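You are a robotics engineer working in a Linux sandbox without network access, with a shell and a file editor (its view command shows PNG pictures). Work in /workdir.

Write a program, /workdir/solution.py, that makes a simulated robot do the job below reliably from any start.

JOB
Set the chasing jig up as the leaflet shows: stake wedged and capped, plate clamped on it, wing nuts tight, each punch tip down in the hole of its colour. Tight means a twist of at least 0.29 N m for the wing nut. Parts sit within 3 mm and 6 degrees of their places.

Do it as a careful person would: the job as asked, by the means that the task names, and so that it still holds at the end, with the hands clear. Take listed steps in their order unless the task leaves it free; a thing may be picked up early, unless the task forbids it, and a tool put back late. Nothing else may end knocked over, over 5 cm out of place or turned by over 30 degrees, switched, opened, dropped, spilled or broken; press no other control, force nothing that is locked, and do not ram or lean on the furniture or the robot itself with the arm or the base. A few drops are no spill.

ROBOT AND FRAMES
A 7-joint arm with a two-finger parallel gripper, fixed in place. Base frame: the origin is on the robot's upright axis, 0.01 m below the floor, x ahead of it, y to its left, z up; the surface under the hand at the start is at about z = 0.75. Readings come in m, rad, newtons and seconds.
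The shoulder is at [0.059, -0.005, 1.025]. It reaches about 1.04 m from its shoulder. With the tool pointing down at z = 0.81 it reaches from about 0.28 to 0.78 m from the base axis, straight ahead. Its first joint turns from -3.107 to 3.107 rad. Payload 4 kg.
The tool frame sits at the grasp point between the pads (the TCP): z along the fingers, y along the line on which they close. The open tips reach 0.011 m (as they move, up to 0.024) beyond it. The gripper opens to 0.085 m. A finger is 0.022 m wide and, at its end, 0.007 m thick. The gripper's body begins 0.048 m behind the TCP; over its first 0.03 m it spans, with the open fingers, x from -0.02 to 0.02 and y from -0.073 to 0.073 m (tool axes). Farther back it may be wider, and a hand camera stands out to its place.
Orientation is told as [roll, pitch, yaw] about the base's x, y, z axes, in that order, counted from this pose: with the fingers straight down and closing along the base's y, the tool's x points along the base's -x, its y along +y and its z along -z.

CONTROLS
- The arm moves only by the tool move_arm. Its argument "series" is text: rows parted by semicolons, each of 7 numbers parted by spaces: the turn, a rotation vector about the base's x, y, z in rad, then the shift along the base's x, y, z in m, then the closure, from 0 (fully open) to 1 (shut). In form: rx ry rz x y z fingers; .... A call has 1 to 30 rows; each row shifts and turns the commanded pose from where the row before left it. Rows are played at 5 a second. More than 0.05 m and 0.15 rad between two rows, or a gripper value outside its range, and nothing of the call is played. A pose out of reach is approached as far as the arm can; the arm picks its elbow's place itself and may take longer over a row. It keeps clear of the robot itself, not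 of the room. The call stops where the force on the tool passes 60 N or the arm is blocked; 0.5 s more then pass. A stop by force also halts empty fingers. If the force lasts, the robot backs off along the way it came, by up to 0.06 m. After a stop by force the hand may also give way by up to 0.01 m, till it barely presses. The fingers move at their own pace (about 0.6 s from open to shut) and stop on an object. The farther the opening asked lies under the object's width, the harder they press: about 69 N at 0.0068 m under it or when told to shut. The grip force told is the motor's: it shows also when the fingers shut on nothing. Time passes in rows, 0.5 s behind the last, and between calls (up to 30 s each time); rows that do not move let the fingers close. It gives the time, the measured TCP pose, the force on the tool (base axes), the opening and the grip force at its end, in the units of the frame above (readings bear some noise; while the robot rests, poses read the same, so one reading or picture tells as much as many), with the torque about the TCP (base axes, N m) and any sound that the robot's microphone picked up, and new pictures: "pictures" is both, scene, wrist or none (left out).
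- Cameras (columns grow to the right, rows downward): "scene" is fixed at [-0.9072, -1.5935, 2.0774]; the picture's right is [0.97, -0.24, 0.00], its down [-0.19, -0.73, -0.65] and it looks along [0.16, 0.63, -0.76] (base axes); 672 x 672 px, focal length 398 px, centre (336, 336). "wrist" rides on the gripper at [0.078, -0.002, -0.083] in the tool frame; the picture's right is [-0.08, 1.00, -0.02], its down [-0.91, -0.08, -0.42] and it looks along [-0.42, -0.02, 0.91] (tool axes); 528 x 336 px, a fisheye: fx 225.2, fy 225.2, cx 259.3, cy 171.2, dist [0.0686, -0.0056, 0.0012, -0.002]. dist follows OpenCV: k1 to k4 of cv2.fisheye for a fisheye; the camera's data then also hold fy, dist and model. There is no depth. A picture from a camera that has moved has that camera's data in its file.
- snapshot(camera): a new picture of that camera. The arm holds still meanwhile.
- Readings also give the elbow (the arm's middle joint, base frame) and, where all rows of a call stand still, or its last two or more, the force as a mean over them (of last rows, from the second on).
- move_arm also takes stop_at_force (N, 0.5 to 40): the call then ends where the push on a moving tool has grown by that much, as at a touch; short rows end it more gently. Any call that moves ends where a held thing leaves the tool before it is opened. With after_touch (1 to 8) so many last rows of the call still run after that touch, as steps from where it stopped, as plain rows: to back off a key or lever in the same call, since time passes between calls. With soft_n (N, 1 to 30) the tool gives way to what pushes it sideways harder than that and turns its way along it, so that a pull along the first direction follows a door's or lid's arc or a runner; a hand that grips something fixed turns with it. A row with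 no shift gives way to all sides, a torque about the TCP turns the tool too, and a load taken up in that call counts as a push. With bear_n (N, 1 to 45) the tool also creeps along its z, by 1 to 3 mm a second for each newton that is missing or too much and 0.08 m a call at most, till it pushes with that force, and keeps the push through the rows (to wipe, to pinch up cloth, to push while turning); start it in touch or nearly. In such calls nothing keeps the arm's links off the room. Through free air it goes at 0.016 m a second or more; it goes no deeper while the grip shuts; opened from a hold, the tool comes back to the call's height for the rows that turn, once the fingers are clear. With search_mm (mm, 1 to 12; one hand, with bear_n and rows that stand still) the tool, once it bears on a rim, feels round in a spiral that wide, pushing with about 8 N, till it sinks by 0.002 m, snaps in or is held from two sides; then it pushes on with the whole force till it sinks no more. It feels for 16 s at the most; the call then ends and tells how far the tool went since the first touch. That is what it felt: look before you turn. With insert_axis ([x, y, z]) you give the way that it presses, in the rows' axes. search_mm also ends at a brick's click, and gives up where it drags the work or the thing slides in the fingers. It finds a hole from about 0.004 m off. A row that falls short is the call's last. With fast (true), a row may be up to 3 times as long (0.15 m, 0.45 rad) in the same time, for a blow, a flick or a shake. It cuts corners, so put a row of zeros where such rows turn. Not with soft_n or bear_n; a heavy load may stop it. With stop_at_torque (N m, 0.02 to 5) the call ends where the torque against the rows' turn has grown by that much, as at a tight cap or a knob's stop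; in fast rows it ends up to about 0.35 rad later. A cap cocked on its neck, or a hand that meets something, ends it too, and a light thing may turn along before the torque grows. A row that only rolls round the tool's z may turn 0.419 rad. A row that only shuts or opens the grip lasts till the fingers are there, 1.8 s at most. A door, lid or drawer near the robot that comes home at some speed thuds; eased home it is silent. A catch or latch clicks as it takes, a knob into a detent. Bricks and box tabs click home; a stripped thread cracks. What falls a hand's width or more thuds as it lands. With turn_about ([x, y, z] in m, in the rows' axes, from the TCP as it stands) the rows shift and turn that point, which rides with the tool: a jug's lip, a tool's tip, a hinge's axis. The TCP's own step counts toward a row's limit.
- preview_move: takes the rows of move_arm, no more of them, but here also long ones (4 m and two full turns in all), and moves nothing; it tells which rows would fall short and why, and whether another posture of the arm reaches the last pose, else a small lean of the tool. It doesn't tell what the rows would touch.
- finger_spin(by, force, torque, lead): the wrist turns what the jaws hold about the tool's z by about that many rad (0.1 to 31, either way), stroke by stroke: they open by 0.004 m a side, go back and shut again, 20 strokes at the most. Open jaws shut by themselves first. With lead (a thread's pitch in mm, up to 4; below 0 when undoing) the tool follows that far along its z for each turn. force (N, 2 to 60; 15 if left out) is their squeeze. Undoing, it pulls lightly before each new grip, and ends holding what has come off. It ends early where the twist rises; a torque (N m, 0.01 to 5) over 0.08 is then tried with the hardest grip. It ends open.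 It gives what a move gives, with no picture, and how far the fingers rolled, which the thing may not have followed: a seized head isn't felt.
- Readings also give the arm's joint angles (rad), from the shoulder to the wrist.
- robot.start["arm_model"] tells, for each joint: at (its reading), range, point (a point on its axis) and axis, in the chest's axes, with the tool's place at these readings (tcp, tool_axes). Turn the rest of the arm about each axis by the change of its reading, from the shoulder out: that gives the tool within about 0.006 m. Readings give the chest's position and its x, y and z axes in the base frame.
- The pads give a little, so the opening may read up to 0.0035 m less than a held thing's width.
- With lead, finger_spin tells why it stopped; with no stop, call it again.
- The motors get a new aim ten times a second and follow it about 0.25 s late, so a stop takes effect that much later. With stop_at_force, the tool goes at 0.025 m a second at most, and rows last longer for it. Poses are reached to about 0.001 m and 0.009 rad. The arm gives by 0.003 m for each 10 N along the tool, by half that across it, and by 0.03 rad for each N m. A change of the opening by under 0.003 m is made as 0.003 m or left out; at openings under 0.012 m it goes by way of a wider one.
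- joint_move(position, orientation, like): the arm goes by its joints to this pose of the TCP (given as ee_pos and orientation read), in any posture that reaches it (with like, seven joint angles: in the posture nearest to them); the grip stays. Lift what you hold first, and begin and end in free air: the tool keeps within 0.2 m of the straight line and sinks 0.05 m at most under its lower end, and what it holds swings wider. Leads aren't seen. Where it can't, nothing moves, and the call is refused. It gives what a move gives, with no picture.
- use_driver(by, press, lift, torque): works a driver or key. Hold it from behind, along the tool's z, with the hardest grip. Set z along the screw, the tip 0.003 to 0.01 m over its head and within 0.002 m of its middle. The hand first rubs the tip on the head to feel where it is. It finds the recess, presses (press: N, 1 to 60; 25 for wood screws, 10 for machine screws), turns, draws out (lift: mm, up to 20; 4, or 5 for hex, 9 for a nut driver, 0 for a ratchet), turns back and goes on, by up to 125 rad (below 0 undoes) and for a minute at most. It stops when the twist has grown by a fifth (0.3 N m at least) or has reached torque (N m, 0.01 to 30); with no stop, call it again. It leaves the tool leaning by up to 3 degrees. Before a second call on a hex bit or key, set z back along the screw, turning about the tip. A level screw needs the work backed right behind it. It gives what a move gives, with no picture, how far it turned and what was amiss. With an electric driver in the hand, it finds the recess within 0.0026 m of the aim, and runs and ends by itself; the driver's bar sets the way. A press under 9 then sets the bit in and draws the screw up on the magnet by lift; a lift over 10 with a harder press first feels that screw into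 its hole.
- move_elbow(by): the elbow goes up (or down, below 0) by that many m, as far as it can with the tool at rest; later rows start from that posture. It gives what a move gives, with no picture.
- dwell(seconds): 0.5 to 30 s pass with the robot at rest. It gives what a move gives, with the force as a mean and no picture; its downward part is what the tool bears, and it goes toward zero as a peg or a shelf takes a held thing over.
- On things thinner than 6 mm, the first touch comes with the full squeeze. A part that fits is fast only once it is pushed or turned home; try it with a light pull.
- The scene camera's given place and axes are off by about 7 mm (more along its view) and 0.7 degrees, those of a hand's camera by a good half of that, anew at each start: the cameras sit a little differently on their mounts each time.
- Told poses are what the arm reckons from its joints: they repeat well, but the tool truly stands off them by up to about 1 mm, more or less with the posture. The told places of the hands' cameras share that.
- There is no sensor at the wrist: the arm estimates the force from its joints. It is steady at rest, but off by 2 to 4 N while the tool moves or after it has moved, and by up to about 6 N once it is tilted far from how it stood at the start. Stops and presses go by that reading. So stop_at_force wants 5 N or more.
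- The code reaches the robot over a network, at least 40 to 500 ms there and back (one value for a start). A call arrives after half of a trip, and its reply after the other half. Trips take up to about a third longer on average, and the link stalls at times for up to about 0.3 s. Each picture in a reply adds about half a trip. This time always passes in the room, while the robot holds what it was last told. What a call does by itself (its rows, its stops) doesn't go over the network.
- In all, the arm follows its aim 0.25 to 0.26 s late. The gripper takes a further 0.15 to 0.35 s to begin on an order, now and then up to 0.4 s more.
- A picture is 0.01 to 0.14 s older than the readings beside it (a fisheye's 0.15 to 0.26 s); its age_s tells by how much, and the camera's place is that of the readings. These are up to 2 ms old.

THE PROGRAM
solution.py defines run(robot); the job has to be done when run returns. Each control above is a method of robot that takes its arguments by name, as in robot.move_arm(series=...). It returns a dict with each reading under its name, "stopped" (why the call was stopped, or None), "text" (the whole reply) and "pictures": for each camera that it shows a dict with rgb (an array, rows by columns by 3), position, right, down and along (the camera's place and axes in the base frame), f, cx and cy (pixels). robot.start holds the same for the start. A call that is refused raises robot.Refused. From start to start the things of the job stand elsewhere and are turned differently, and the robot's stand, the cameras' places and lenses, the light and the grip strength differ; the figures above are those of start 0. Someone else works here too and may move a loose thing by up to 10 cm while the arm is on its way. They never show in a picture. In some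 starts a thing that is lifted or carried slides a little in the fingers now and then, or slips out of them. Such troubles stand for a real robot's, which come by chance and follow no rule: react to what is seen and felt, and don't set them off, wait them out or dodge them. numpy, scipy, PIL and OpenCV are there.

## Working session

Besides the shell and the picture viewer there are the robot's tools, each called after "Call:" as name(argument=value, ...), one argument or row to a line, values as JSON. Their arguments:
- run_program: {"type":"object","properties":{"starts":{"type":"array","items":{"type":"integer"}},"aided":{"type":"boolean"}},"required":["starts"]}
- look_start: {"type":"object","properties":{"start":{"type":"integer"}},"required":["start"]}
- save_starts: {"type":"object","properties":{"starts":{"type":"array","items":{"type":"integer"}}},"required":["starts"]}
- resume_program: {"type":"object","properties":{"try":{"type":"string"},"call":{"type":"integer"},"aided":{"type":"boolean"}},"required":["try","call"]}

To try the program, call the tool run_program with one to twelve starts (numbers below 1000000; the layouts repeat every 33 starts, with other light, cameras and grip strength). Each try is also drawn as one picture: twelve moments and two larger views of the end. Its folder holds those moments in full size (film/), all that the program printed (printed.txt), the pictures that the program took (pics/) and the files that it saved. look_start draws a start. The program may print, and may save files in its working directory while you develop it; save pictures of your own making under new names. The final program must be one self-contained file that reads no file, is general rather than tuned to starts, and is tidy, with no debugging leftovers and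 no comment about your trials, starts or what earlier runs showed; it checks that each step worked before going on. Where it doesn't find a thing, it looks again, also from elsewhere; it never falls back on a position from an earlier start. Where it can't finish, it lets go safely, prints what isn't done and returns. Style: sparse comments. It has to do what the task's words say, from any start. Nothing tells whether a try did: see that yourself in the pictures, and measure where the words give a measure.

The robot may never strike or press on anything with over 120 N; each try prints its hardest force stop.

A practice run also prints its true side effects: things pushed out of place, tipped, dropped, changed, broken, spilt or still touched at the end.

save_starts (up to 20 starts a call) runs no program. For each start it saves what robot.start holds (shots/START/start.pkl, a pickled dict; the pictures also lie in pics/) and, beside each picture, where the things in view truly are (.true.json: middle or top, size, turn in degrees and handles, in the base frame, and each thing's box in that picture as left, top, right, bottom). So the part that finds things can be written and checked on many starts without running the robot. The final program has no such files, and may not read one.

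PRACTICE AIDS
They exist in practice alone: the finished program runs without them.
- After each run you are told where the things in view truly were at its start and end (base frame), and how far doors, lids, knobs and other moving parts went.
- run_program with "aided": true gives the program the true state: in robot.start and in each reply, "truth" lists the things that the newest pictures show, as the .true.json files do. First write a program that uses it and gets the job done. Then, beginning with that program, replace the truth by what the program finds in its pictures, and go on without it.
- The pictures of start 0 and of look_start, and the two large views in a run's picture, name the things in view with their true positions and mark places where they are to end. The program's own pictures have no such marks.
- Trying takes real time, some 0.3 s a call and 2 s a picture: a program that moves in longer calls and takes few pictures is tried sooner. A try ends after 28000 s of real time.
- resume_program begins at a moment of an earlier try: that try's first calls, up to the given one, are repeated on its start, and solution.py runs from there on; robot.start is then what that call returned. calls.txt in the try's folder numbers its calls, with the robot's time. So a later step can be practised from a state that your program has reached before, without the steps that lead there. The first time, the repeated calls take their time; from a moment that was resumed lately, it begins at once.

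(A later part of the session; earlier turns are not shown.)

View /workdir/pics/m.png

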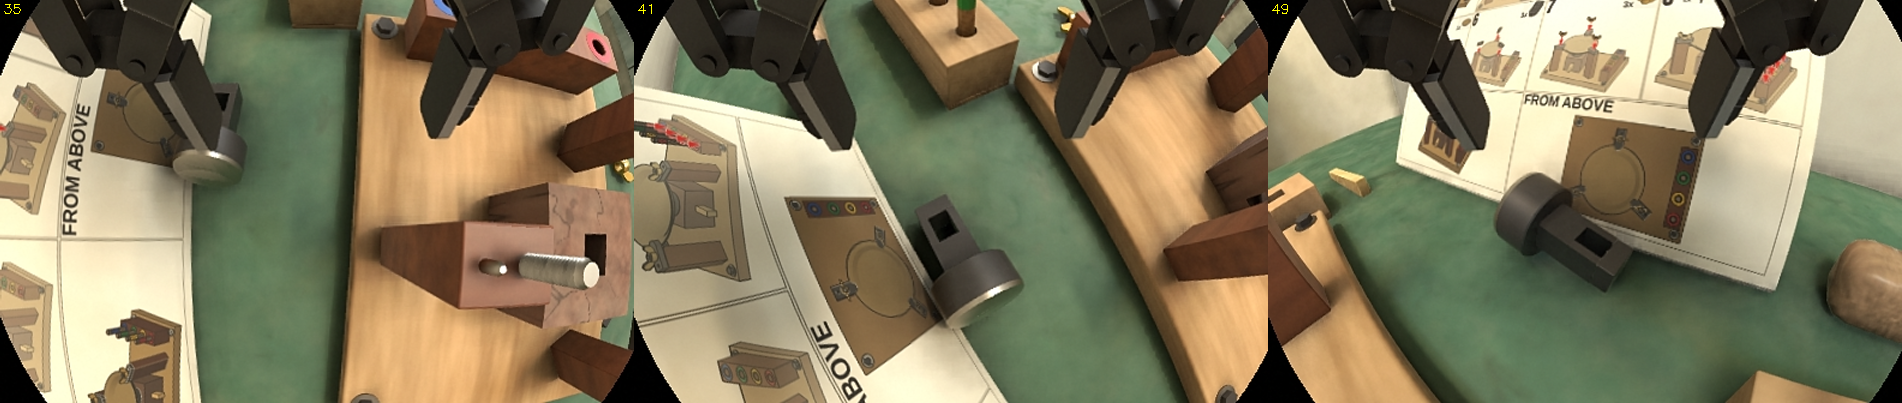

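```bash
cd /workdir && wc -l src/*.py && cat src/g_plan.py src/e_arm.py
```

```text
  195 src/a_geom.py
  148 src/b_parts.py
  216 src/c_pictures.py
  112 src/d_see.py
  193 src/e_arm.py
  157 src/f_bench.py
  163 src/g_plan.py
  189 src/h_look.py
  258 src/i_handle.py
  256 src/j_job.py
 1887 total


# ---------------------------------------------------------------- grasps and clearance

ALL_ROUND = np.arange(0, 360, 15) * DEG
ANY, ACROSS, ALONG = [heading(angle) for angle in ALL_ROUND], (EY, -EY), (EX, -EX)
PLATE_SLOPE = 20 * DEG

# A grip: its cost, the point between the pads, the closing lines, the width there, how far the tips should
# reach past the point and how far below it they may, and whether it suits the thing's place in the jig.
Grip = collections.namedtuple("Grip", "cost point lines width depth room final")
GRIPS = {
    STAKE: [Grip(0, (0, 0, 62), ANY, 48.3, 8, 8, True)],
    WEDGE: [Grip(cost, (x, 0, 8.5), ACROSS, 11.6, 6, 6.5, x < -20)
            for cost, x in ((0.1, -50), (0, -38), (0.1, -28), (0, -6), (0.5, 20))],
    CAP: [Grip(0, (0, 0, 10), ANY, 56.5, 6, 7, True)],
    DOG: [Grip(0, (1, 0, 6), ACROSS, 21.2, 4, 4, True), Grip(0.4, (14, 0, 6), ACROSS, 21.2, 4, 4, True),
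          Grip(0.6, (-11, 0, 6), ACROSS, 21.2, 4, 4, True), Grip(0.6, (-1.4, 0, 6), ALONG, 49.2, 4, 4, False)],
    NUT: [Grip(0, (0, 0, 14), ACROSS, 38.7, 6, 7, True), Grip(0.1, (0, 0, 16), ACROSS, 38.7, 6, 14.5, False)],
    PUNCH: [Grip(0, (0, 0, 82), ANY, 11.5, 10, 25, True)],
}

# A grasp: its cost, the tool's pose, the thing's pose in the tool once it is held, its width and the opening.
Grasp = collections.namedtuple("Grasp", "cost tool hold width opening")


class Held:
    """A thing in the fingers: its pose in the tool frame, the opening on it, where it was taken and how it looked."""

    def __init__(self, thing, hold, width, taken_at):
        self.thing, self.hold, self.width, self.taken_at = thing, hold, width, taken_at
        self.first_hold, self.origin, self.shape = hold, thing.T, thing.kind.shape

    def tool_for(self, T):
        return T @ inv(self.hold)


def tip_reach(gap):
    return finger_outlines(gap)[0][0][0][1] * MM


def pad_spot(R, depth, limits):
    """Where on the pads (x, and how far in from the tips) a point sits best if they may sink only so far under it."""
    x, inset = np.meshgrid(np.arange(-9, 9.1, 0.5) * MM, np.linspace(1.5 * MM, depth, 12))
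    merit = np.minimum(inset, 11 * MM - np.abs(x)) + 0.3 * inset - 0.1 * np.abs(x)
    for down, room in ((down @ R, room) for down, room in limits):
        merit[11 * MM * abs(down[0]) - x * down[0] + inset * down[2] > room + 1e-5] = -1
    best = np.unravel_index(merit.argmax(), merit.shape)
    return (x[best], inset[best]) if merit[best] > 0 else None


def makeshift_grips(thing):
    """Grips across any level line on which the pads would meet the thing about face to face."""
    middle = thing.kind.middle / thing.kind.mm
    points = thing.kind.shape.points / thing.kind.mm - middle
    for angle, offset in itertools.product(ALL_ROUND[:12], (0, -7, 7)):
        x, y, _ = axes = rot(EZ * angle).T @ thing.T[:3, :3]
        u, v, w = axes @ points[abs(points @ x - offset) < 10].T
        near, far = v < v.min() + 0.5, v > v.max() - 0.5
        skew = max(u[near].min() - u[far].max(), u[far].min() - u[near].max(), 0) / np.ptp(v)
        if skew < 0.25 and np.ptp(v) < 60:
            point = middle + [offset, (v.min() + v.max()) / 2, min(w[near].mean(), w[far].mean())] @ axes
            yield Grip(1.5 + 5 * skew + abs(offset) / 14, point, (y, -y), np.ptp(v), 5, 99, False)


def side_grasps(thing, final):
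    """Grasps with the closing line level, and for a mere move also ones that lean sideways."""
    kind, mm, floor = thing.kind, thing.kind.mm, thing.floor
    pitches = np.arange(-70, 71, 10) * DEG
    if final and kind is not PUNCH:
        pitches = [] if not upright(thing.T) else [0] if kind is NUT else pitches
    grips = [(grip, pitches) for grip in GRIPS[kind] if grip.final or not final]
    if not final:
        grips += [(grip, [0]) for grip in makeshift_grips(thing)]
    for grip, pitches in grips:
        for line, pitch in itertools.product(np.array(grip.lines) @ thing.T[:3, :3].T, pitches):
            y, sink = unit(line * [1, 1, 0]), max(0.0, abs(line[2]) * grip.width * mm / 2 - 1.5 * MM)
            point, width = apply(thing.T, np.array(grip.point) * mm) - EZ * sink, grip.width * mm * (line @ y)
            clearance = np.clip(point[2] - floor - 3 * MM, 0.4 * MM, 1.6 * MM)
            R = rot(y * pitch) @ np.c_[np.cross(EZ, y), y, -EZ]
            limits = [(-EZ, point[2] - floor - clearance), (-thing.T[:3, 2], grip.room * mm)]
            spot = abs(line[2]) < 0.4 and pad_spot(R, grip.depth * mm, limits)
            if not spot:
                continue
            tool = pose(point - R @ [spot[0], 0, tip_reach(width) - spot[1]], R)
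            cost = grip.cost + 1.5 * abs(pitch) + max(0, 3.5 - spot[1] / MM) / 2 + 50 * sink
            cost += 40 * overreach(tool) * (kind is STAKE)
            hold = inv(tool) @ thing.T
            for extra, slack in ((0, 0.016), (0.7, 0.008)):
                yield Grasp(cost + extra, tool, hold, width, width + slack)
            for roll in np.array([-16, -7, 7, 16] if kind in (WEDGE, DOG) and not final else []) * DEG:
                if (width + 0.011) * abs(roll) < spot[1] + MM:
                    leaning = shifted(turned(tool, R[:, 0] * roll, point), EZ * (width / 2 + 0.009) * abs(roll))
                    yield Grasp(cost + 1.5 + 4 * abs(roll), leaning, hold, width, width + 0.008)


def rim_grasps(plate):
    """Pinches of the plate's sloping wall, with one finger under it and just above the table."""
    for angle, side, roll in itertools.product(ALL_ROUND, (-1, 1), np.array([54, 48, 40, 32]) * DEG):
        tip = apply(plate.T, (EZ * 13.5 - heading(angle) * 67) * PLATE.mm)
        axes = [plate.T[:3, :3] @ hand(angle - side * np.pi / 2, 0, side * a) for a in (roll, np.pi / 2 - PLATE_SLOPE)]
        tool, level = (pose(tip - R[:, 2] * tip_reach(0), R) for R in axes)
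        opening = 2 * ((13.5 * PLATE.mm - 1.5 * MM) / np.sin(roll) - 7.5 * MM)
        yield Grasp(5 * abs(50 * DEG - roll), tool, inv(level) @ plate.T, 0.004, opening)


def grasps(thing, final):
    return rim_grasps(thing) if thing.kind is PLATE else side_grasps(thing, final)


@functools.lru_cache(None)
def finger_points(gap_mm):
    points = []
    for outline, half in finger_outlines(gap_mm * MM):
        for a, b in zip(np.array(outline), np.roll(outline, 1, axis=0)):
            points += [(x, side * y, z) for y, z in np.linspace(a, b, int(norm(b - a) / 9) + 1, endpoint=False)
                       for side in (-1, 1) for x in np.linspace(-half, half, int(half / 4) + 2)]
    return np.array(points) * MM


def body_points(eye):
    """Points on the gripper's body and its plug, the wrist, the camera and its bracket, in the tool frame."""
    rings = [lifted(circle(36 if z > -110 else 48, n=14), z) for z in range(-66, -340, -18)]
    rings += itertools.product([-54], (-16, 0, 16), (-83, -105, -127))
    x, y, z = eye / MM
    rings += [lifted(circle(radius, x - inward, y, 10), z + dz)
              for radius, inward, dz in ((8, 0, 8), (21, 0, 2), (24, -2, -12), (24, 0, -28), (24, 15, -45))]
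    return np.vstack(rings) * MM


class Terrain:
    """Heights that the hand has to stay above, widened by a small, a middling and a large margin."""

    def __init__(self, bench, things, body):
        heights = np.maximum(bench.clutter, bench.relief(things))
        self.bench, self.body, self.costs = bench, body, {}
        self.maps = [cv2.dilate(heights, disc(radius)) for radius in (1, 4, 11)]

    def depth(self, points, margin):
        return (self.bench.at(self.maps[margin], points) - points[:, 2]).max()

    def cost(self, T, gap):
        """How awkward and how tight a tool pose is; infinite where it can't be taken."""
        key = (T.round(4) + 0.0).tobytes(), gap
        if key not in self.costs:
            fingers, body = apply(T, finger_points(round(gap / MM))), apply(T, self.body)
            if self.depth(fingers, 0) > -0.001 or self.depth(body, 1) > -0.003:
                self.costs[key] = np.inf
            else:
                self.costs[key] = (strain(T) + 0.8 * (self.depth(fingers, 1) > 0)
                                   + 0.2 * (self.depth(fingers, 2) > 0) + 0.5 * (self.depth(body, 2) > -0.015))
        return self.costs[key]

    def cheapest(self, options, limit=np.inf):
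        """Of options (cost, [(tool pose, gap, weight), ...], result), the total cost and the result of the best."""
        best = None
        for cost, stations, result in sorted(options, key=lambda option: option[0]):
            for T, gap, weight in stations:
                if cost < limit:
                    cost += weight * self.cost(T, gap)
            if cost < limit:
                limit, best = cost, result
        return limit, best


# ---------------------------------------------------------------- arm

SHOULDER = np.array([0.06, 0.0, 1.025])
UPPER_ARM, FOREARM, WRIST = 0.4208, 0.3143, 0.3095
OPEN = 0.085


class Trouble(Exception):
    """A step did not work."""


class Gone(Trouble):
    """A thing is not where it was."""

    def __init__(self, thing):
        super().__init__(f"the {thing.kind.name} is not where it was")
        self.thing = thing


def wrist_of(T):
    return T[:3, 3] - T[:3, 2] * WRIST - SHOULDER


def overreach(T):
    """How far the wrist is beyond the distance at which the shoulder still lifts with ease."""
    return max(0.0, norm(wrist_of(T)[:2]) - 0.63)


def angle_about(a, b, axis):
    return np.arctan2((np.cross(a, b) * axis).sum(-1), (a * b).sum(-1))


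def postures(T):
    """Strain and joint angles for a tool pose, at each swivel of the elbow. From 100 on it can't be taken."""
    w, z = wrist_of(T), T[:3, 2]
    d, swivel, side = norm(w), np.arange(-48, 49, 6) * DEG, unit(np.cross(EZ, w))
    lift = np.arccos(np.clip((UPPER_ARM ** 2 + d ** 2 - FOREARM ** 2) / (2 * UPPER_ARM * d), -1, 0.999))
    out = np.cos(swivel)[:, None] * np.cross(w / d, side) + np.sin(swivel)[:, None] * side
    upper = np.cos(lift) * w / d + np.sin(lift) * out
    fore = unit(w - upper * UPPER_ARM)
    ahead = np.where(upper[:, :2] @ w[:2] < 0, -1, 1)
    axis2, axis4, axis6 = unit(np.cross(EZ, upper)) * ahead[:, None], unit(np.cross(upper, fore)), unit(np.cross(fore, z))
    q = np.c_[bearing(upper.T * ahead), ahead * np.arccos(upper[:, 2]), -angle_about(axis2, axis4, upper),
              angle_about(upper, fore, axis4), -angle_about(axis4, axis6, fore), angle_about(fore, z, axis6),
              -angle_about(axis6, -T[:3, 1], z)]
    near = np.c_[(q[:, 5] - 1.7) / 0.27, (0.6 - q[:, 5]) / 0.3, (np.abs(q[:, 6]) - 2.55) / 0.4,
                 (np.abs(q[:, 4]) - 1.5) / 0.7, (np.abs(q[:, 0]) - 1.45) / 0.4]
    beyond = (near.max(axis=1) > 1) | (not 0.262 < d < 0.728 or norm(w[:2]) < 0.2)
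    return swivel ** 2 * 2 + (np.maximum(near, 0) ** 2).sum(1) + max(0, (d - 0.68) / 0.05) ** 2 + 100 * beyond, q


def strain(T):
    least = postures(T)[0].min()
    return least if least < 100 else np.inf


def posture(T, *later):
    """Joint angles for a pose, with the elbow where it also suits the poses that follow."""
    strains, joints = postures(T)
    return joints[np.argmin(strains + sum(postures(other)[0] for other in later))]


def posture_like(T, joints):
    return min(postures(T)[1], key=lambda q: norm(q - joints))


def tool_at(q):
    T = pose(SHOULDER)
    for turn, bend, length in ((q[0], q[1], UPPER_ARM), (-q[2], q[3], FOREARM), (-q[4], q[5], WRIST)):
        T = T @ pose(R=rot(EZ * turn) @ rot(EY * bend)) @ pose(EZ * length)
    return T @ flat(ORIGIN, np.pi - q[6])


def raised(T, height):
    """The pose lifted to at least a height, and drawn in as far as the reach then demands."""
    limit, T = max(0.71, norm(wrist_of(T))), shifted(T, EZ * max(0.0, height - T[2, 3]))
    w = wrist_of(T)
    return shifted(T, heading(bearing(w)) * min(0.0, np.sqrt(max(limit ** 2 - w[2] ** 2, 0.0)) - norm(w[:2])))


def above(T, height):
    """The pose lifted to a height, or as near to it as the arm can still hold the tool that way."""
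    lifts = (raised(T, z) for z in np.arange(height, T[2, 3], -0.02))
    return next((high for high in lifts if np.isfinite(strain(high))), T)


def between(A, B, step=0.045, turn=0.14):
    shift, vector = B[:3, 3] - A[:3, 3], rotvec(B[:3, :3] @ A[:3, :3].T)
    n = int(max(1, np.ceil(norm(shift) / step), np.ceil(norm(vector) / turn)))
    return [pose(A[:3, 3] + shift * t, rot(vector * t) @ A[:3, :3]) for t in np.arange(1, n + 1) / n]


def series(start, poses, closure):
    rows = []
    for A, B in zip([start] + poses, poses):
        row = np.r_[rotvec(B[:3, :3] @ A[:3, :3].T), B[:3, 3] - A[:3, 3], closure]
        rows.append(" ".join(f"{v:.6f}" for v in row))
    return "; ".join(rows)


class Arm:
    """The robot's controls, worked with absolute poses. `aim` follows the commanded pose."""

    def __init__(self, robot):
        self.robot, self.closure, self.optics = robot, 0.0, Optics()
        self.note(robot.start)
        self.aim = self.tool

    def note(self, reply):
        self.reply = reply
        self.tool = pose(reply["ee_pos"], Rotation.from_euler("xyz", reply["orientation"]).as_matrix() @ TOOL_DOWN)
        self.gap, self.torque, self.joints = reply["finger_gap"], reply["torque"][2], np.array(reply["joint angles"])
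        self.force = np.array(reply["ft_force"])  #D
        return reply

    def play(self, poses, turn=0.148, **options):
        """Moves through the poses; False where it was stopped or fell short."""
        poses = [T for A, B in zip([self.aim] + poses, poses) for T in between(A, B, 0.049, turn)]
        for i in range(0, len(poses), 30):
            part = poses[i:i + 30]
            reply = self.note(self.robot.move_arm(series=series(self.aim, part, self.closure), **options))
            if reply["stopped"] or "out of reach" in reply["text"]:
                self.aim = self.tool
                return False
            self.aim = self.tool if "bear_n" in options else part[-1]
        return True

    def line(self, T, step=0.045, **options):
        if overreach(self.aim) and T[2, 3] > self.aim[2, 3]:
            step = min(step, 0.006)
        return np.allclose(self.aim, T, atol=1e-5) or self.play(between(self.aim, T, step), **options)

    def move(self, by, step=0.02, **options):
        return self.line(shifted(self.aim, by), step, **options)

    def twist(self, angle, rise=0.0, **options):
        """Rolls the downward tool about its own axis, anticlockwise as seen from above."""
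        parts = np.linspace(0, 1, int(abs(angle) / 0.4) + 2)[1:]
        return self.play([self.aim @ flat(-EZ * rise * t, -angle * t) for t in parts], 0.41, **options)

    def settle(self, T):
        """In free air: a fine move from the measured pose, in the whole steps that the arm can make."""
        shift = np.round((T - self.tool)[:3, 3] / MM) * MM
        turn = np.round(rotvec(T[:3, :3] @ self.tool[:3, :3].T) / (0.5 * DEG)) * 0.5 * DEG
        self.aim = self.tool
        if shift.any() or turn.any():
            self.line(shifted(turned(self.tool, turn, self.tool[:3, 3]), shift), 0.01)

    def press(self, goal, way, force, past=0.004, step=0.003):
        """Advances along a way until a little past the goal or until it is held up; gives what is left to go."""
        left = (goal - self.tool)[:3, 3] @ way
        for _ in range(4):
            free = self.move(way * ((goal - self.aim)[:3, 3] @ way + past), step, stop_at_force=force)
            before, left = left, (goal - self.tool)[:3, 3] @ way
            if free or left < 0.001 or before - left < 0.001:
                break
        return left

    def joint_move(self, T, joints):
        """Gives the reply, or None where the move is refused."""
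        angles = Rotation.from_matrix(T[:3, :3] @ TOOL_DOWN).as_euler("xyz")
        with contextlib.suppress(self.robot.Refused):
            self.note(self.robot.joint_move(position=T[:3, 3].tolist(), orientation=angles.tolist(), like=joints.tolist()))
            self.aim = self.tool if self.reply["stopped"] else T
            return self.reply

    def swing(self, joints, T=None):
        """Goes by the joints to a posture, or to the pose T in nearly that posture; from close quarters it starts gently."""
        stops = np.linspace(self.joints, joints, int(abs(joints - self.joints)[:4].max() / 0.9) + 2)
        for a, b in zip(stops, stops[1:]):
            goal = T if T is not None and np.allclose(b, joints) else tool_at(b)
            reply = self.joint_move(goal, b)
            if not reply and self.play([tool_at(a + t * (b - a)) for t in np.linspace(0.03, 0.3, 10)], stop_at_force=15):
                reply = self.joint_move(goal, b)
                log('REFUSED, then', bool(reply), a.round(2), b.round(2))  #D
            if not reply or reply["stopped"]:
                return False
        return True

    def jaws(self, gap):
        closure = float(np.clip(1 - gap / OPEN, 0, 1))
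        if closure != self.closure:
            self.closure = closure
            self.play([self.aim])

    def view(self):
        return View(self.reply["pictures"]["wrist"], self.tool, self.gap, self.optics)

    def look(self):
        self.play([self.aim], pictures="wrist")
        return self.view()
```

```bash
cd /workdir && cat src/h_look.py src/i_handle.py
```

```text
# ---------------------------------------------------------------- getting about and looking

SURVEY = [(-0.1, 0.15), (0, 0.38), (0.22, 0.36), (0.2, 0.1), (0.2, -0.15), (0.24, -0.38), (0, -0.42), (-0.1, -0.2)]
CALIBRATION = [(50, 0), (90, 25), (130, 0), (180, -22), (230, 0), (270, 25), (310, 0)]
TUCKED = (0.1, 0, 1.45, 0, 1.5)
# Slanting views: how many, the height to aim at, the axis to look across, and the turns to tell apart.
SLANTS = {STAKE: (2, 18, ORIGIN, range(0, 180, 15)), WEDGE: (1, 9, EX, (0, 180)), NUT: (1, 10, EY, ()), PUNCH: (0, 77, ORIGIN, ())}


def lookalikes(thing):
    """The poses that look much like a thing's own from above."""
    kind, T = thing.kind, thing.T
    if upright(T):
        return [turned(T, EZ * turn * DEG, thing.middle) for turn in SLANTS[kind][3]]
    spot = flat(np.r_[thing.middle[:2], thing.floor], bearing(T[:3, 2]))
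    return [spot @ rest for rest, _ in kind.rests[1:]]


class Scout:
    """Moves the hand over the bench and keeps the knowledge of it up to date."""

    def __init__(self, robot):
        self.arm, self.held, self.shunned, self.leniency = Arm(robot), None, [], 0.0
        self.camera = inv(self.arm.tool) @ self.arm.view().camera()

    def eye_pose(self, R, point, distance):
        """The tool pose with these axes from which the camera sees a point clear of the fingers, and the ray."""
        ray = R @ self.camera[:3, :3] @ rot(EX * 12 * DEG)[:, 2]
        return pose(point - distance * ray - R @ self.camera[:3, 3], R), ray

    def look_from_high(self, R, point, distance):
        T = self.eye_pose(R, point, distance)[0]
        if np.isfinite(strain(T)):
            self.arm.swing(posture(T), T)
        return self.arm.look()

    def find_jig(self):
        """Finds the jig, and from views all round it the size of things and the camera's true place."""
        arm, view = self.arm, self.arm.view()
        JIG.resize(1)
        top = (norm(chroma(view.rgb) - view.table_colour()) < 0.1) & (view.clear > 0)
        spots = view.on_level(np.argwhere(top)[:, ::-1], 0.745)
        ahead = bearing(np.unique(np.round(spots[norm(spots[:, :2]) < 0.85] / 0.03), axis=0).sum(axis=0))
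        for swing, yaw in itertools.product((0, 0.35, -0.35, 0.7, -0.7), (180, 130)):
            toward = ahead + swing
            view = self.look_from_high(hand(toward + yaw * DEG, -10 * DEG), heading(toward) * 0.48 + EZ * 0.78, 0.36)
            fits = [Fit(JIG.shape, [view], sized_pose, guess, [0.02, 0.02, 0.003, 0.1, 0.1], (8, 6, 4, 3))
                    for guess in jig_guesses(view, 0.745)]
            fit = max(fits, key=lambda fit: fit.quality, default=None)
            if fit and fit.quality > 0.65:
                break
        else:
            raise Trouble("the jig was not found")
        centre = apply(sized_pose(fit.x), [0, -0.03, 0.08])
        self.views = [view] + [self.look_from_high(hand(bearing(centre) + yaw * DEG, pitch * DEG), centre,
                                                   0.28 if pitch else 0.24) for yaw, pitch in CALIBRATION]
        fit = Fit(JIG.shape, self.views, sized_pose, np.r_[fit.x, np.zeros(6)],
                  [0.01, 0.01, 0.02, 0.05, 0.05] + [0.004] * 3 + [0.007] * 3, (10, 8, 6, 4, 3, 2, 2), calibrate=True)
        if fit.quality < 0.7:
            raise Trouble("the views of the jig do not agree")
        arm.optics.mount = fit.x[5:]
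        arm.optics.green = np.median([view.table_colour() for view in self.views], axis=0)
        self.camera = inv(view.tool) @ view.camera()
        for kind in KINDS:
            kind.resize(fit.x[4])
        self.bench = Bench(flat(fit.x[:3], fit.x[3]), self.views)

    def terrain(self, thing=None):
        return Terrain(self.bench, self.bench.others(thing), body_points(self.camera[:3, 3]))

    def dislike(self, T):
        """A cost for poses like those where something went wrong."""
        return sum(1.5 for bad in self.shunned if norm((T - bad)[:3, 3]) < 0.08 and np.trace(T[:3, :3].T @ bad[:3, :3]) > 2.8)

    def route(self, T, later, terrain):
        """The lowest way across for the hand and its load: a pose above the present one, postures, and a pose above T."""
        def too_near(stops):
            for a, b in zip(stops, stops[1:]):
                for q in np.linspace(a, b, int(norm((b - a) * [0.8, 0.7, 0.4, 0.5, 0.3, 0.3, 0.15]) / 0.02) + 2):
                    yield terrain.depth(apply(tool_at(q), points), 1) > -0.02

        arm, points = self.arm, np.vstack([finger_points(round(self.arm.gap / MM)), terrain.body])
        if self.held:
            points = np.vstack([points, apply(self.held.hold, self.held.thing.kind.hull)])
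        heights = np.arange(min(arm.aim[2, 3], T[2, 3], self.bench.z + 0.36), self.bench.z + 0.45, 0.02)
        for inward, height in itertools.product((0, 0.4, 1), heights):
            A, B = above(arm.aim, height), above(T, height)
            a, b = posture_like(A, arm.joints), posture(B, T, *later)
            stops = [a] + [q + inward * (np.r_[q[0], TUCKED, q[6]] - q) for q in (a, b) if inward] + [b]
            if not any(too_near(stops)):
                break
        # A hand that already stands too near something may leave by the highest way.
        return A, None if any(itertools.dropwhile(bool, too_near(stops))) else stops[1:], B

    def travel(self, T, *later):
        """Up, across and down to T, in a posture that suits the later poses too."""
        arm = self.arm
        A, stops, B = self.route(T, later, self.terrain(self.held and self.held.thing))
        if not (stops and arm.line(A) and all(map(arm.swing, stops[:-1])) and arm.swing(stops[-1], B) and (B is T or arm.line(T))):
            log('no way', bool(stops), arm.reply['stopped'])  #D
            self.shunned.append(T)
            raise Trouble("the way was not free")

    def look_at(self, point, distances, ray_cost, thing=None):
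        """Takes a picture of a point from the handiest place."""
        terrain, sight, options = self.terrain(), self.terrain(thing), []
        for yaw, pitch, (rank, distance) in itertools.product(ALL_ROUND, np.arange(-50, 51, 10) * DEG, enumerate(distances)):
            T, ray = self.eye_pose(hand(yaw, pitch), point, distance)
            line = point - np.outer(np.arange(0.02, 0.16, 0.008), ray)
            blocked = 3 * (sight.depth(line, 0) > 0) + (sight.depth(line, 1) > 0) + 0.4 * (sight.depth(line, 2) > 0)
            turn = abs(wrap(yaw - bearing(point) - np.pi) - self.arm.joints[6])
            cost = ray_cost(ray) + 0.5 * rank + 0.15 * turn + self.dislike(T) + (blocked if thing else 0)
            options.append((cost, [(shifted(T, -0.015 * EZ), self.arm.gap, 0.5), (T, self.arm.gap, 1)], T))
        _, T = terrain.cheapest(options)
        if T is None:
            raise Trouble("there is no place to look from")
        self.travel(T)
        return self.arm.look()

    def look_down(self, point, distances=(0.2, 0.25, 0.3), thing=None):
        return self.look_at(point, distances, lambda ray: 8 * (1 + ray[2]), thing)

    def look_aslant(self, thing, earlier=()):
        def cost(ray):
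            seen_before = any(unit(ray[:2]) @ unit((thing.middle - view.eye)[:2]) > 0.85 for view in earlier)
            return 8 * (ray[2] + 0.6) ** 2 + 4 * seen_before + 2 * (ray @ thing.T[:3, :3] @ crosswise) ** 2

        _, height, crosswise, _ = SLANTS[thing.kind]
        return self.look_at(apply(thing.T, EZ * height * thing.kind.mm), (0.17, 0.21, 0.26), cost, thing)

    def survey(self):
        """Looks over the whole table and lists the loose things."""
        bench, views = self.bench, []
        self.arm.jaws(OPEN)
        for x, y in SURVEY:
            with contextlib.suppress(Trouble):
                views.append(self.look_down(apply(bench.jig, [x, y, 0]), (0.33, 0.29, 0.4, 0.46)))
                bench.chart(self.views + views)
        self.shunned += [view.tool for view in views]
        self.views = views
        bench.take_stock(views, 0.6 - self.leniency)
        log('stock', [(t.kind.name, t.hole if t.kind is PUNCH else round(t.score, 2)) for t in bench.loose])  #D

    def look_close(self, thing):
        """Finds a thing from close above its place, and gives the view."""
        view = self.look_down(thing.middle, (0.24, 0.28) if thing.kind is PLATE else (0.18, 0.22, 0.27), thing)
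        found = self.bench.sightings(thing, [view], thing.middle, 0.04, 0.72 - 1.5 * self.leniency)
        if not found:
            raise Gone(thing)
        thing.T = found[0].T
        return view

    def inspect(self, thing):
        """Finds a loose thing's exact pose; what the view from above leaves open, slanting ones tell."""
        kind, keep = thing.kind, unhidden(self.bench.others(thing))
        if kind is PUNCH and upright(thing.T):
            return self.inspect_punch(thing, keep)
        views = [self.look_close(thing)]
        if kind in SLANTS and lookalikes(thing):
            for _ in range(SLANTS[kind][0]):
                views.append(self.look_aslant(thing, views[1:]))
            thing.T = refined(kind, lookalikes(thing), views, keep)[1].T
            log('  slant', describe(thing), terr(thing))  #D

    def inspect_punch(self, punch, keep):
        view = self.look_aslant(punch)
        score, seen = refined(PUNCH, [punch.T], [view], keep)
        log('punch', round(score, 2), self.bench.hole_for(punch, [view]), terr(seen))  #D
        punch.T = seen.T
        if score < 0.55 or self.bench.hole_for(punch, [view]) != punch.hole:
            self.survey()
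            raise Trouble("the punch is not where it was")

    def find_again(self, thing):
        """Looks for a thing round the place where it last was, and then over the whole table."""
        centre, views, tried = np.r_[thing.middle[:2], self.bench.z], [], []
        self.arm.jaws(OPEN)
        for x, y in [(0, 0), *circle(0.045, n=3)]:
            with contextlib.suppress(Trouble):
                views.append(self.look_down(centre + [x, y, 0], (0.27, 0.32, 0.38)))
            for seen in self.bench.sightings(thing, views, centre, 0.16, 0.62 - self.leniency)[:4]:
                if all(norm(seen.middle - spot) > 0.02 for spot in tried):
                    thing.T = seen.T
                    tried.append(seen.middle)
                    with contextlib.suppress(Trouble):
                        return self.look_close(thing)
        self.survey()


# ---------------------------------------------------------------- taking and putting

# Tilts from which a wing nut that is let go drops onto its foot, with their costs.
NUT_TILTS = [(0, 0), (15 * DEG, 0.8), (24 * DEG, 2)]
SLID = 0.28


def lean(T):
    return np.arccos(np.clip(-T[2, 2], -1, 1))


def way_in(T, height):
    """The poses by which the hand comes down to T; fingers that lie one above the other end along themselves."""
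    back = shifted(T, -T[:3, 2] * (0.025 if abs(T[2, 1]) > 0.1 else 0))
    return [raised(back, back[2, 3] + height), back, T]


def spun(T, turns):
    return [T @ flat(ORIGIN, turn) for turn in turns]


class Handler(Scout):
    """Takes loose things, and puts them down or into their places."""

    def room_round(self, thing, level):
        """For each cell, how far it is from the table's edge and from anything else that stands above a level."""
        bench = self.bench
        free = np.maximum(bench.clutter, bench.relief(bench.others(thing))) <= level + 2 * MM
        return ndimage.distance_transform_edt(free & (bench.table > 0)) * CELL

    def free_spots(self, thing):
        """A few clear places on the table, in easy reach and not far from a thing."""
        bench = self.bench
        room = self.room_round(thing, bench.z) - thing.kind.radius
        cost = (120 * np.maximum(0.13 - room, 0) ** 2 + 1.2 * norm(bench.grid - thing.middle) + 99 * (room < 0.015)
                + 16 * np.maximum(abs(norm(bench.grid[..., :2]) - 0.56) - 0.08, 0))
        return [(cost[i, j], bench.grid[i, j]) for i, j in peaks(-cost, 41, -50)[:5]]

    def best_move(self, terrain, grasps, targets, way, limit=np.inf):
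        """The cost, and the grasp and target, of the easiest move; `targets(grasp)` gives costs and poses."""
        def taking(grasp):
            stations = [(T, grasp.opening, weight) for T, weight in zip(way_in(grasp.tool, 0.05)[::-1], (1, 0.1, 0.3))]
            return terrain.cheapest([(grasp.cost + self.dislike(grasp.tool), stations, None)], limit + 1)[0]

        def putting(grasp, cost, target):
            T = target @ inv(grasp.hold)
            return (cost + lean(T) + 8 * max(0, lean(T) - 55 * DEG) + self.dislike(T),
                    [(T, grasp.width + 0.01, 1), (shifted(T, -0.06 * way), grasp.width, 0.3)], (grasp, target))

        best = None
        for grasp in sorted(grasps, key=lambda grasp: grasp.cost):
            cost = taking(grasp) if grasp.cost < limit else limit
            if cost < limit:
                limit, move = terrain.cheapest([putting(grasp, cost + extra, T) for extra, T in targets(grasp)], limit)
                best = move or best
        return limit, best

    def plan(self, thing, goals, way):
        """A grasp and where to take the thing: to one of its goals, or first to where it can be taken better."""
        def on_table(R):
            return [(cost, resting(kind, rot(EZ * yaw) @ R, spot), heading(bearing(spot)))
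                    for cost, spot in spots for yaw in ALL_ROUND[::2]]

        def righted(grasp):
            axis = unit(np.cross(grasp.hold[2, :3], -EZ))
            return [(cost + extra + 0.7 * norm(ahead @ T[:3, :3] - like_goal) * (len(goals) == 1), T)
                    for tilt, extra in (NUT_TILTS if kind is NUT else [(0, 0)]) for cost, T, ahead in on_table(rot(axis * tilt))]

        def crosswise(grasp):
            axis = unit(thing.T[:3, 2] - 0.01 * grasp.tool[:3, 2])
            level = rot(unit(np.cross(axis, EZ)) * max(0, -np.arcsin(axis[2]))) @ thing.T[:3, :3]
            return [(cost + 3 * abs(ahead @ T[:3, 2]), T) for cost, T, ahead in on_table(level)]

        terrain, kind = self.terrain(thing), thing.kind
        cost, move = self.best_move(terrain, grasps(thing, True), lambda _: [(0, goal) for goal in goals], way)
        log('plan', kind.name, round(cost, 2))  #D
        if cost < 5 + 4 * thing.moves:
            return *move, True
        spots, final, like_goal = self.free_spots(thing), True, heading(bearing(goals[0][:3, 3])) @ goals[0][:3, :3]
        detours = [(righted, 1.5)] * (kind is not PUNCH) + [(crosswise, 6 + 4 * thing.moves)] * (not upright(thing.T))
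        for targets, price in detours:
            total, detour = self.best_move(terrain, grasps(thing, False), targets, -EZ, cost - price)
            if detour:
                cost, move, final = total, detour, False
                log('  detour', targets.__name__, round(cost, 2))  #D
        return move and (*move, final)

    def drag(self, thing):
        """Draws a low thing out of a tight place under the tips of the shut fingers."""
        arm, room, top = self.arm, self.room_round(thing, thing.floor), thing.middle + EZ * (thing.middle[2] - thing.floor)
        paths = [top + np.outer(np.linspace(0, 0.06, 7), way) for way in ANY]
        paths = [(self.bench.at(room, path), path[-1]) for path in paths]
        options, leans = [], np.array([0, -15, 15, -30, 30]) * DEG
        for (widths, end), yaw, pitch, roll in itertools.product(paths, ALL_ROUND[::2], leans, leans[:3]):
            if widths.min() > min(widths[0] - CELL, thing.kind.radius):
                R = hand(yaw, pitch, roll)
                A, B = (pose(spot - R[:, 2] * tip_reach(0), R) for spot in (top, end))
                cost = 40 * max(0, 0.1 - widths[-1]) + 10 * abs(norm(end[:2]) - 0.56) + 3 * lean(A) + self.dislike(A)
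                options.append((cost, [(A, 0, 1), (B, 0, 0.5)], (A, end - top)))
        _, move = self.terrain(thing).cheapest(options)
        if not move or top[2] - thing.floor > 0.03:
            raise Trouble(f"the {thing.kind.name} can't be taken where it lies")
        T, shift = move
        arm.jaws(0)
        self.travel(shifted(T, EZ * 0.02), T)
        self.shunned.append(T)
        left = arm.press(T, -EZ, 5, 0.008)
        if left < 0.008:
            arm.play([arm.aim] * 8 + between(arm.aim, shifted(arm.aim, shift), 0.004), bear_n=9, insert_axis=[0, 0, -1])
        log('dragged', thing.kind.name, round(left / MM, 1), (shift / MM).round(), 'lean', round(lean(T) / DEG), arm.force)  #D
        arm.move(EZ * 0.03)
        self.find_again(thing)

    def take(self, thing, grasp):
        arm, kind, keep = self.arm, thing.kind, unhidden(self.bench.others(thing))
        self.travel(way_in(grasp.tool, 0.04)[0], grasp.tool)
        arm.jaws(grasp.opening)
        score, seen = refined(kind, [thing.T], [arm.look()], keep)
        log('hover', kind.name, round(score, 2), ((seen.middle - thing.middle) / MM).round(1), terr(seen))  #D
        if score < 0.4 or norm(seen.middle - thing.middle) > 0.005:
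            self.shunned.append(grasp.tool)
            raise Gone(thing)
        shift = (seen.middle - thing.middle) * [0.6, 0.6, 0]
        thing.T, path = shifted(thing.T, shift), way_in(shifted(grasp.tool, shift), 0.04)
        if not (arm.play(path[1:], stop_at_force=9) and self.pinch(thing, grasp._replace(tool=path[-1]))):
            self.shunned.append(grasp.tool)
            arm.play(way_in(arm.aim, 0.04)[1::-1])
            raise Trouble(f"the {kind.name} was not gripped")
        if kind not in (PLATE, PUNCH):
            held, view = self.held, arm.look()
            hold = self.held.hold  #D
            held.hold = held.first_hold = self.seen_hold(view, held.hold, (0.7, 0.4, 0.05, 0.1, 0.1, 1.5), (4, 3, 2))[1]
            held.shape = imprint(kind.shape, view.tool @ held.hold, view, keep)
            self.held.ref = (_calls[0], hold)  #D
            log('ref', ((self.held.hold - hold)[:3, 3] / MM).round(1), terr(Thing(kind, arm.tool @ self.held.hold)))  #D
        arm.move(EZ * (0.055 if kind is PUNCH else 0.015), 0.008)
        self.check_grip()

    def pinch(self, thing, grasp):
        """Shuts the fingers on a thing, feeling for the table first where they must reach right down to it."""
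        arm = self.arm
        arm.settle(grasp.tool)
        lowest = apply(grasp.tool, finger_points(round(grasp.width / MM)))[:, 2].min()
        if thing.kind is NUT and lowest < thing.floor + 1.5 * MM:
            arm.jaws(grasp.width + 0.008)
            arm.move(-EZ * 0.006, 0.001, stop_at_force=5)
            log('touch', round((arm.tool - grasp.tool)[2, 3] / MM, 1), arm.force)  #D
        hold = inv(arm.tool) @ grasp.tool @ grasp.hold
        arm.jaws(grasp.width - (0.005 if thing.kind is CAP else 0.012))
        log('gripped', thing.kind.name, round((arm.gap - grasp.width) / MM, 1), arm.reply['grip_force'], 'lean', round(lean(arm.tool) / DEG))  #D
        if -0.0036 < arm.gap - grasp.width < (0.008 if thing.kind is PLATE else 0.0038):
            self.held = Held(thing, hold, min(arm.gap, grasp.width), arm.tool)
        else:
            arm.jaws(max(grasp.opening, arm.gap + 0.008))
        return self.held

    def check_grip(self):
        arm, held = self.arm, self.held
        if "left the tool" in (arm.reply["stopped"] or "") or arm.gap < max(held.width - 0.004, 0.0005):
            raise Trouble(f"the {held.thing.kind.name} slipped")

    def seen_hold(self, view, guess, spread, reaches):
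        """Merit and result of fitting the held thing; the spread is in mm and degrees across, along the grip and up."""
        def place(x):
            return shifted(turned(view.tool @ guess, axes @ x[3:], pads), axes @ x[:3])

        pads = apply(view.tool, EZ * (tip_reach(view.gap) - 0.005))
        axes = rot(EZ * (bearing(view.tool[:3, 1]) - np.pi / 2))
        shape, keep = self.held.shape, unhidden(self.bench.others(self.held.thing))
        fit = Fit(shape, [view], place, np.zeros(6), np.multiply(spread, [MM] * 3 + [DEG] * 3), reaches, keep)
        return fit.quality + agreement(shape, fit.T, [view], keep)[0], inv(view.tool) @ fit.T

    def reseat(self, view, proof=SLID):
        """Sees where the held thing has slid to, if that fits the view better than its first hold by so much."""
        self.check_grip()
        held = self.held
        held.hold = held.first_hold
        keep_case(self, view)  #D
        still = self.seen_hold(view, held.hold, (0.5,) * 6, (3, 2))[0]
        sagged = [shifted(turned(held.hold, EY * tilt * DEG, EZ * 0.015), -view.tool[2, :3] * sag * MM)
                  for sag in (0, 3, 6, 9) for tilt in ((0, -7, 7) if held.thing.kind is PUNCH else (0,))]
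        merit, hold = max((self.seen_hold(view, guess, (1, 0.3, 3, 0.3, 4, 0.3), (8, 6, 4, 3, 2)) for guess in sagged),
                          key=lambda pair: pair[0])
        log('reseat', held.thing.kind.name, round(still, 2), round(merit, 2), (view.tool[:3, :3] @ apply(hold - held.hold, held.thing.kind.middle) / MM).round(1), (rotvec(hold @ inv(held.hold)) / DEG).round(1), terr(Thing(held.thing.kind, view.tool @ held.hold)), 'gap', round((view.gap - held.width) / MM, 1))  #D
        if merit > still + proof:
            held.hold = hold
            log('   SLID', terr(Thing(held.thing.kind, view.tool @ held.hold)))  #D
        held.thing.T = view.tool @ held.hold
        draw(view, [held.thing])  #D

    def carry(self, *targets):
        """Takes the held thing to the first of some poses."""
        self.travel(*map(self.held.tool_for, targets))

    def put_back(self):
        """Returns whatever is still in the fingers to where it was taken."""
        arm, held = self.arm, self.held
        arm.play([arm.aim] * 3)
        if arm.gap < OPEN * (1 - arm.closure) + (0.0015 if arm.closure < 1 else 0.0005):
            held.thing.T, self.held = arm.tool @ held.hold, None
            log('DROPPED', held.thing.kind.name, 'at', held.thing.middle - self.bench.z * EZ, 'from', held.origin[:2, 3])  #D
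            raise Gone(held.thing)
        if held.thing.kind is PUNCH and upright(held.origin):
            self.insert(held.origin, -EZ, 45 * PUNCH.mm)
        else:
            self.travel(shifted(held.taken_at, EZ * 0.04), held.taken_at)
            arm.press(held.taken_at, -EZ, 6, 0)
        self.let_go()
        held.thing.T = held.origin

    def let_go(self):
        arm, thing = self.arm, self.held.thing
        thing.T, self.held = arm.tool @ self.held.hold, None
        arm.jaws(arm.gap + 0.011)
        hover, back, _ = way_in(arm.aim, 0.04)
        arm.line(back, 0.005)
        arm.line(hover, 0.015)

    def set_down(self, target):
        self.carry(shifted(target, EZ * 0.02), target)
        self.reseat(self.arm.look())
        self.arm.press(self.held.tool_for(target), -EZ, 6, 0.003)
        self.held.thing.moves += 1
        log('set down', round((self.arm.tool - self.held.tool_for(target))[2, 3] / MM, 1))  #D
        self.let_go()

    def jig_shift(self, view, point):
        """By how much the jig near a point seems shifted from where the arm now stands."""
        hidden = unhidden(self.bench.others(self.bench.placed[0]))
        fit = Fit(JIG.shape, [view], lambda x: shifted(self.bench.jig, x), np.zeros(3), np.array([0.5, 0.5, 0.1]) * MM, (4, 3, 2),
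                  lambda points, eye: (norm(points - point) < 0.1) & hidden(points, eye))
        log('jig shift', (fit.x / MM).round(1), round(fit.quality, 2))  #D
        return fit.x

    def insert(self, goal, way, depth):
        """Feeds the held thing along a way to its goal; it enters its seat a depth before that."""
        arm, held, slack = self.arm, self.held, min(0.003, 0.4 * depth)
        self.carry(shifted(goal, -way * (depth + 0.015)), goal)
        for proof in (SLID, 0, np.inf):
            view = arm.look()
            self.reseat(view, proof)
            home = held.tool_for(shifted(goal, self.jig_shift(view, goal[:3, 3] - way * depth)))
            arm.line(shifted(home, -way * (depth + 0.004)), 0.01)
            arm.settle(shifted(home, -way * (depth + 0.003)))
            left = arm.press(home, way, 8, 0.002)
            log('pressed', round(left / MM, 1), ((arm.tool - home)[:3, 3] / MM).round(1), arm.force)  #D
            self.check_grip()
            if left > slack:
                arm.play([arm.aim] * 2, bear_n=10, search_mm=3, insert_axis=way.tolist())
                left = arm.press(home, way, 10, 0.002)
                log('searched', round(left / MM, 1), ((arm.tool - home)[:3, 3] / MM).round(1), arm.force)  #D
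                self.check_grip()
            if left < slack:
                return
            arm.move(-way * (depth - left + 0.01), 0.004)
        raise Trouble(f"the {held.thing.kind.name} did not go in")
```

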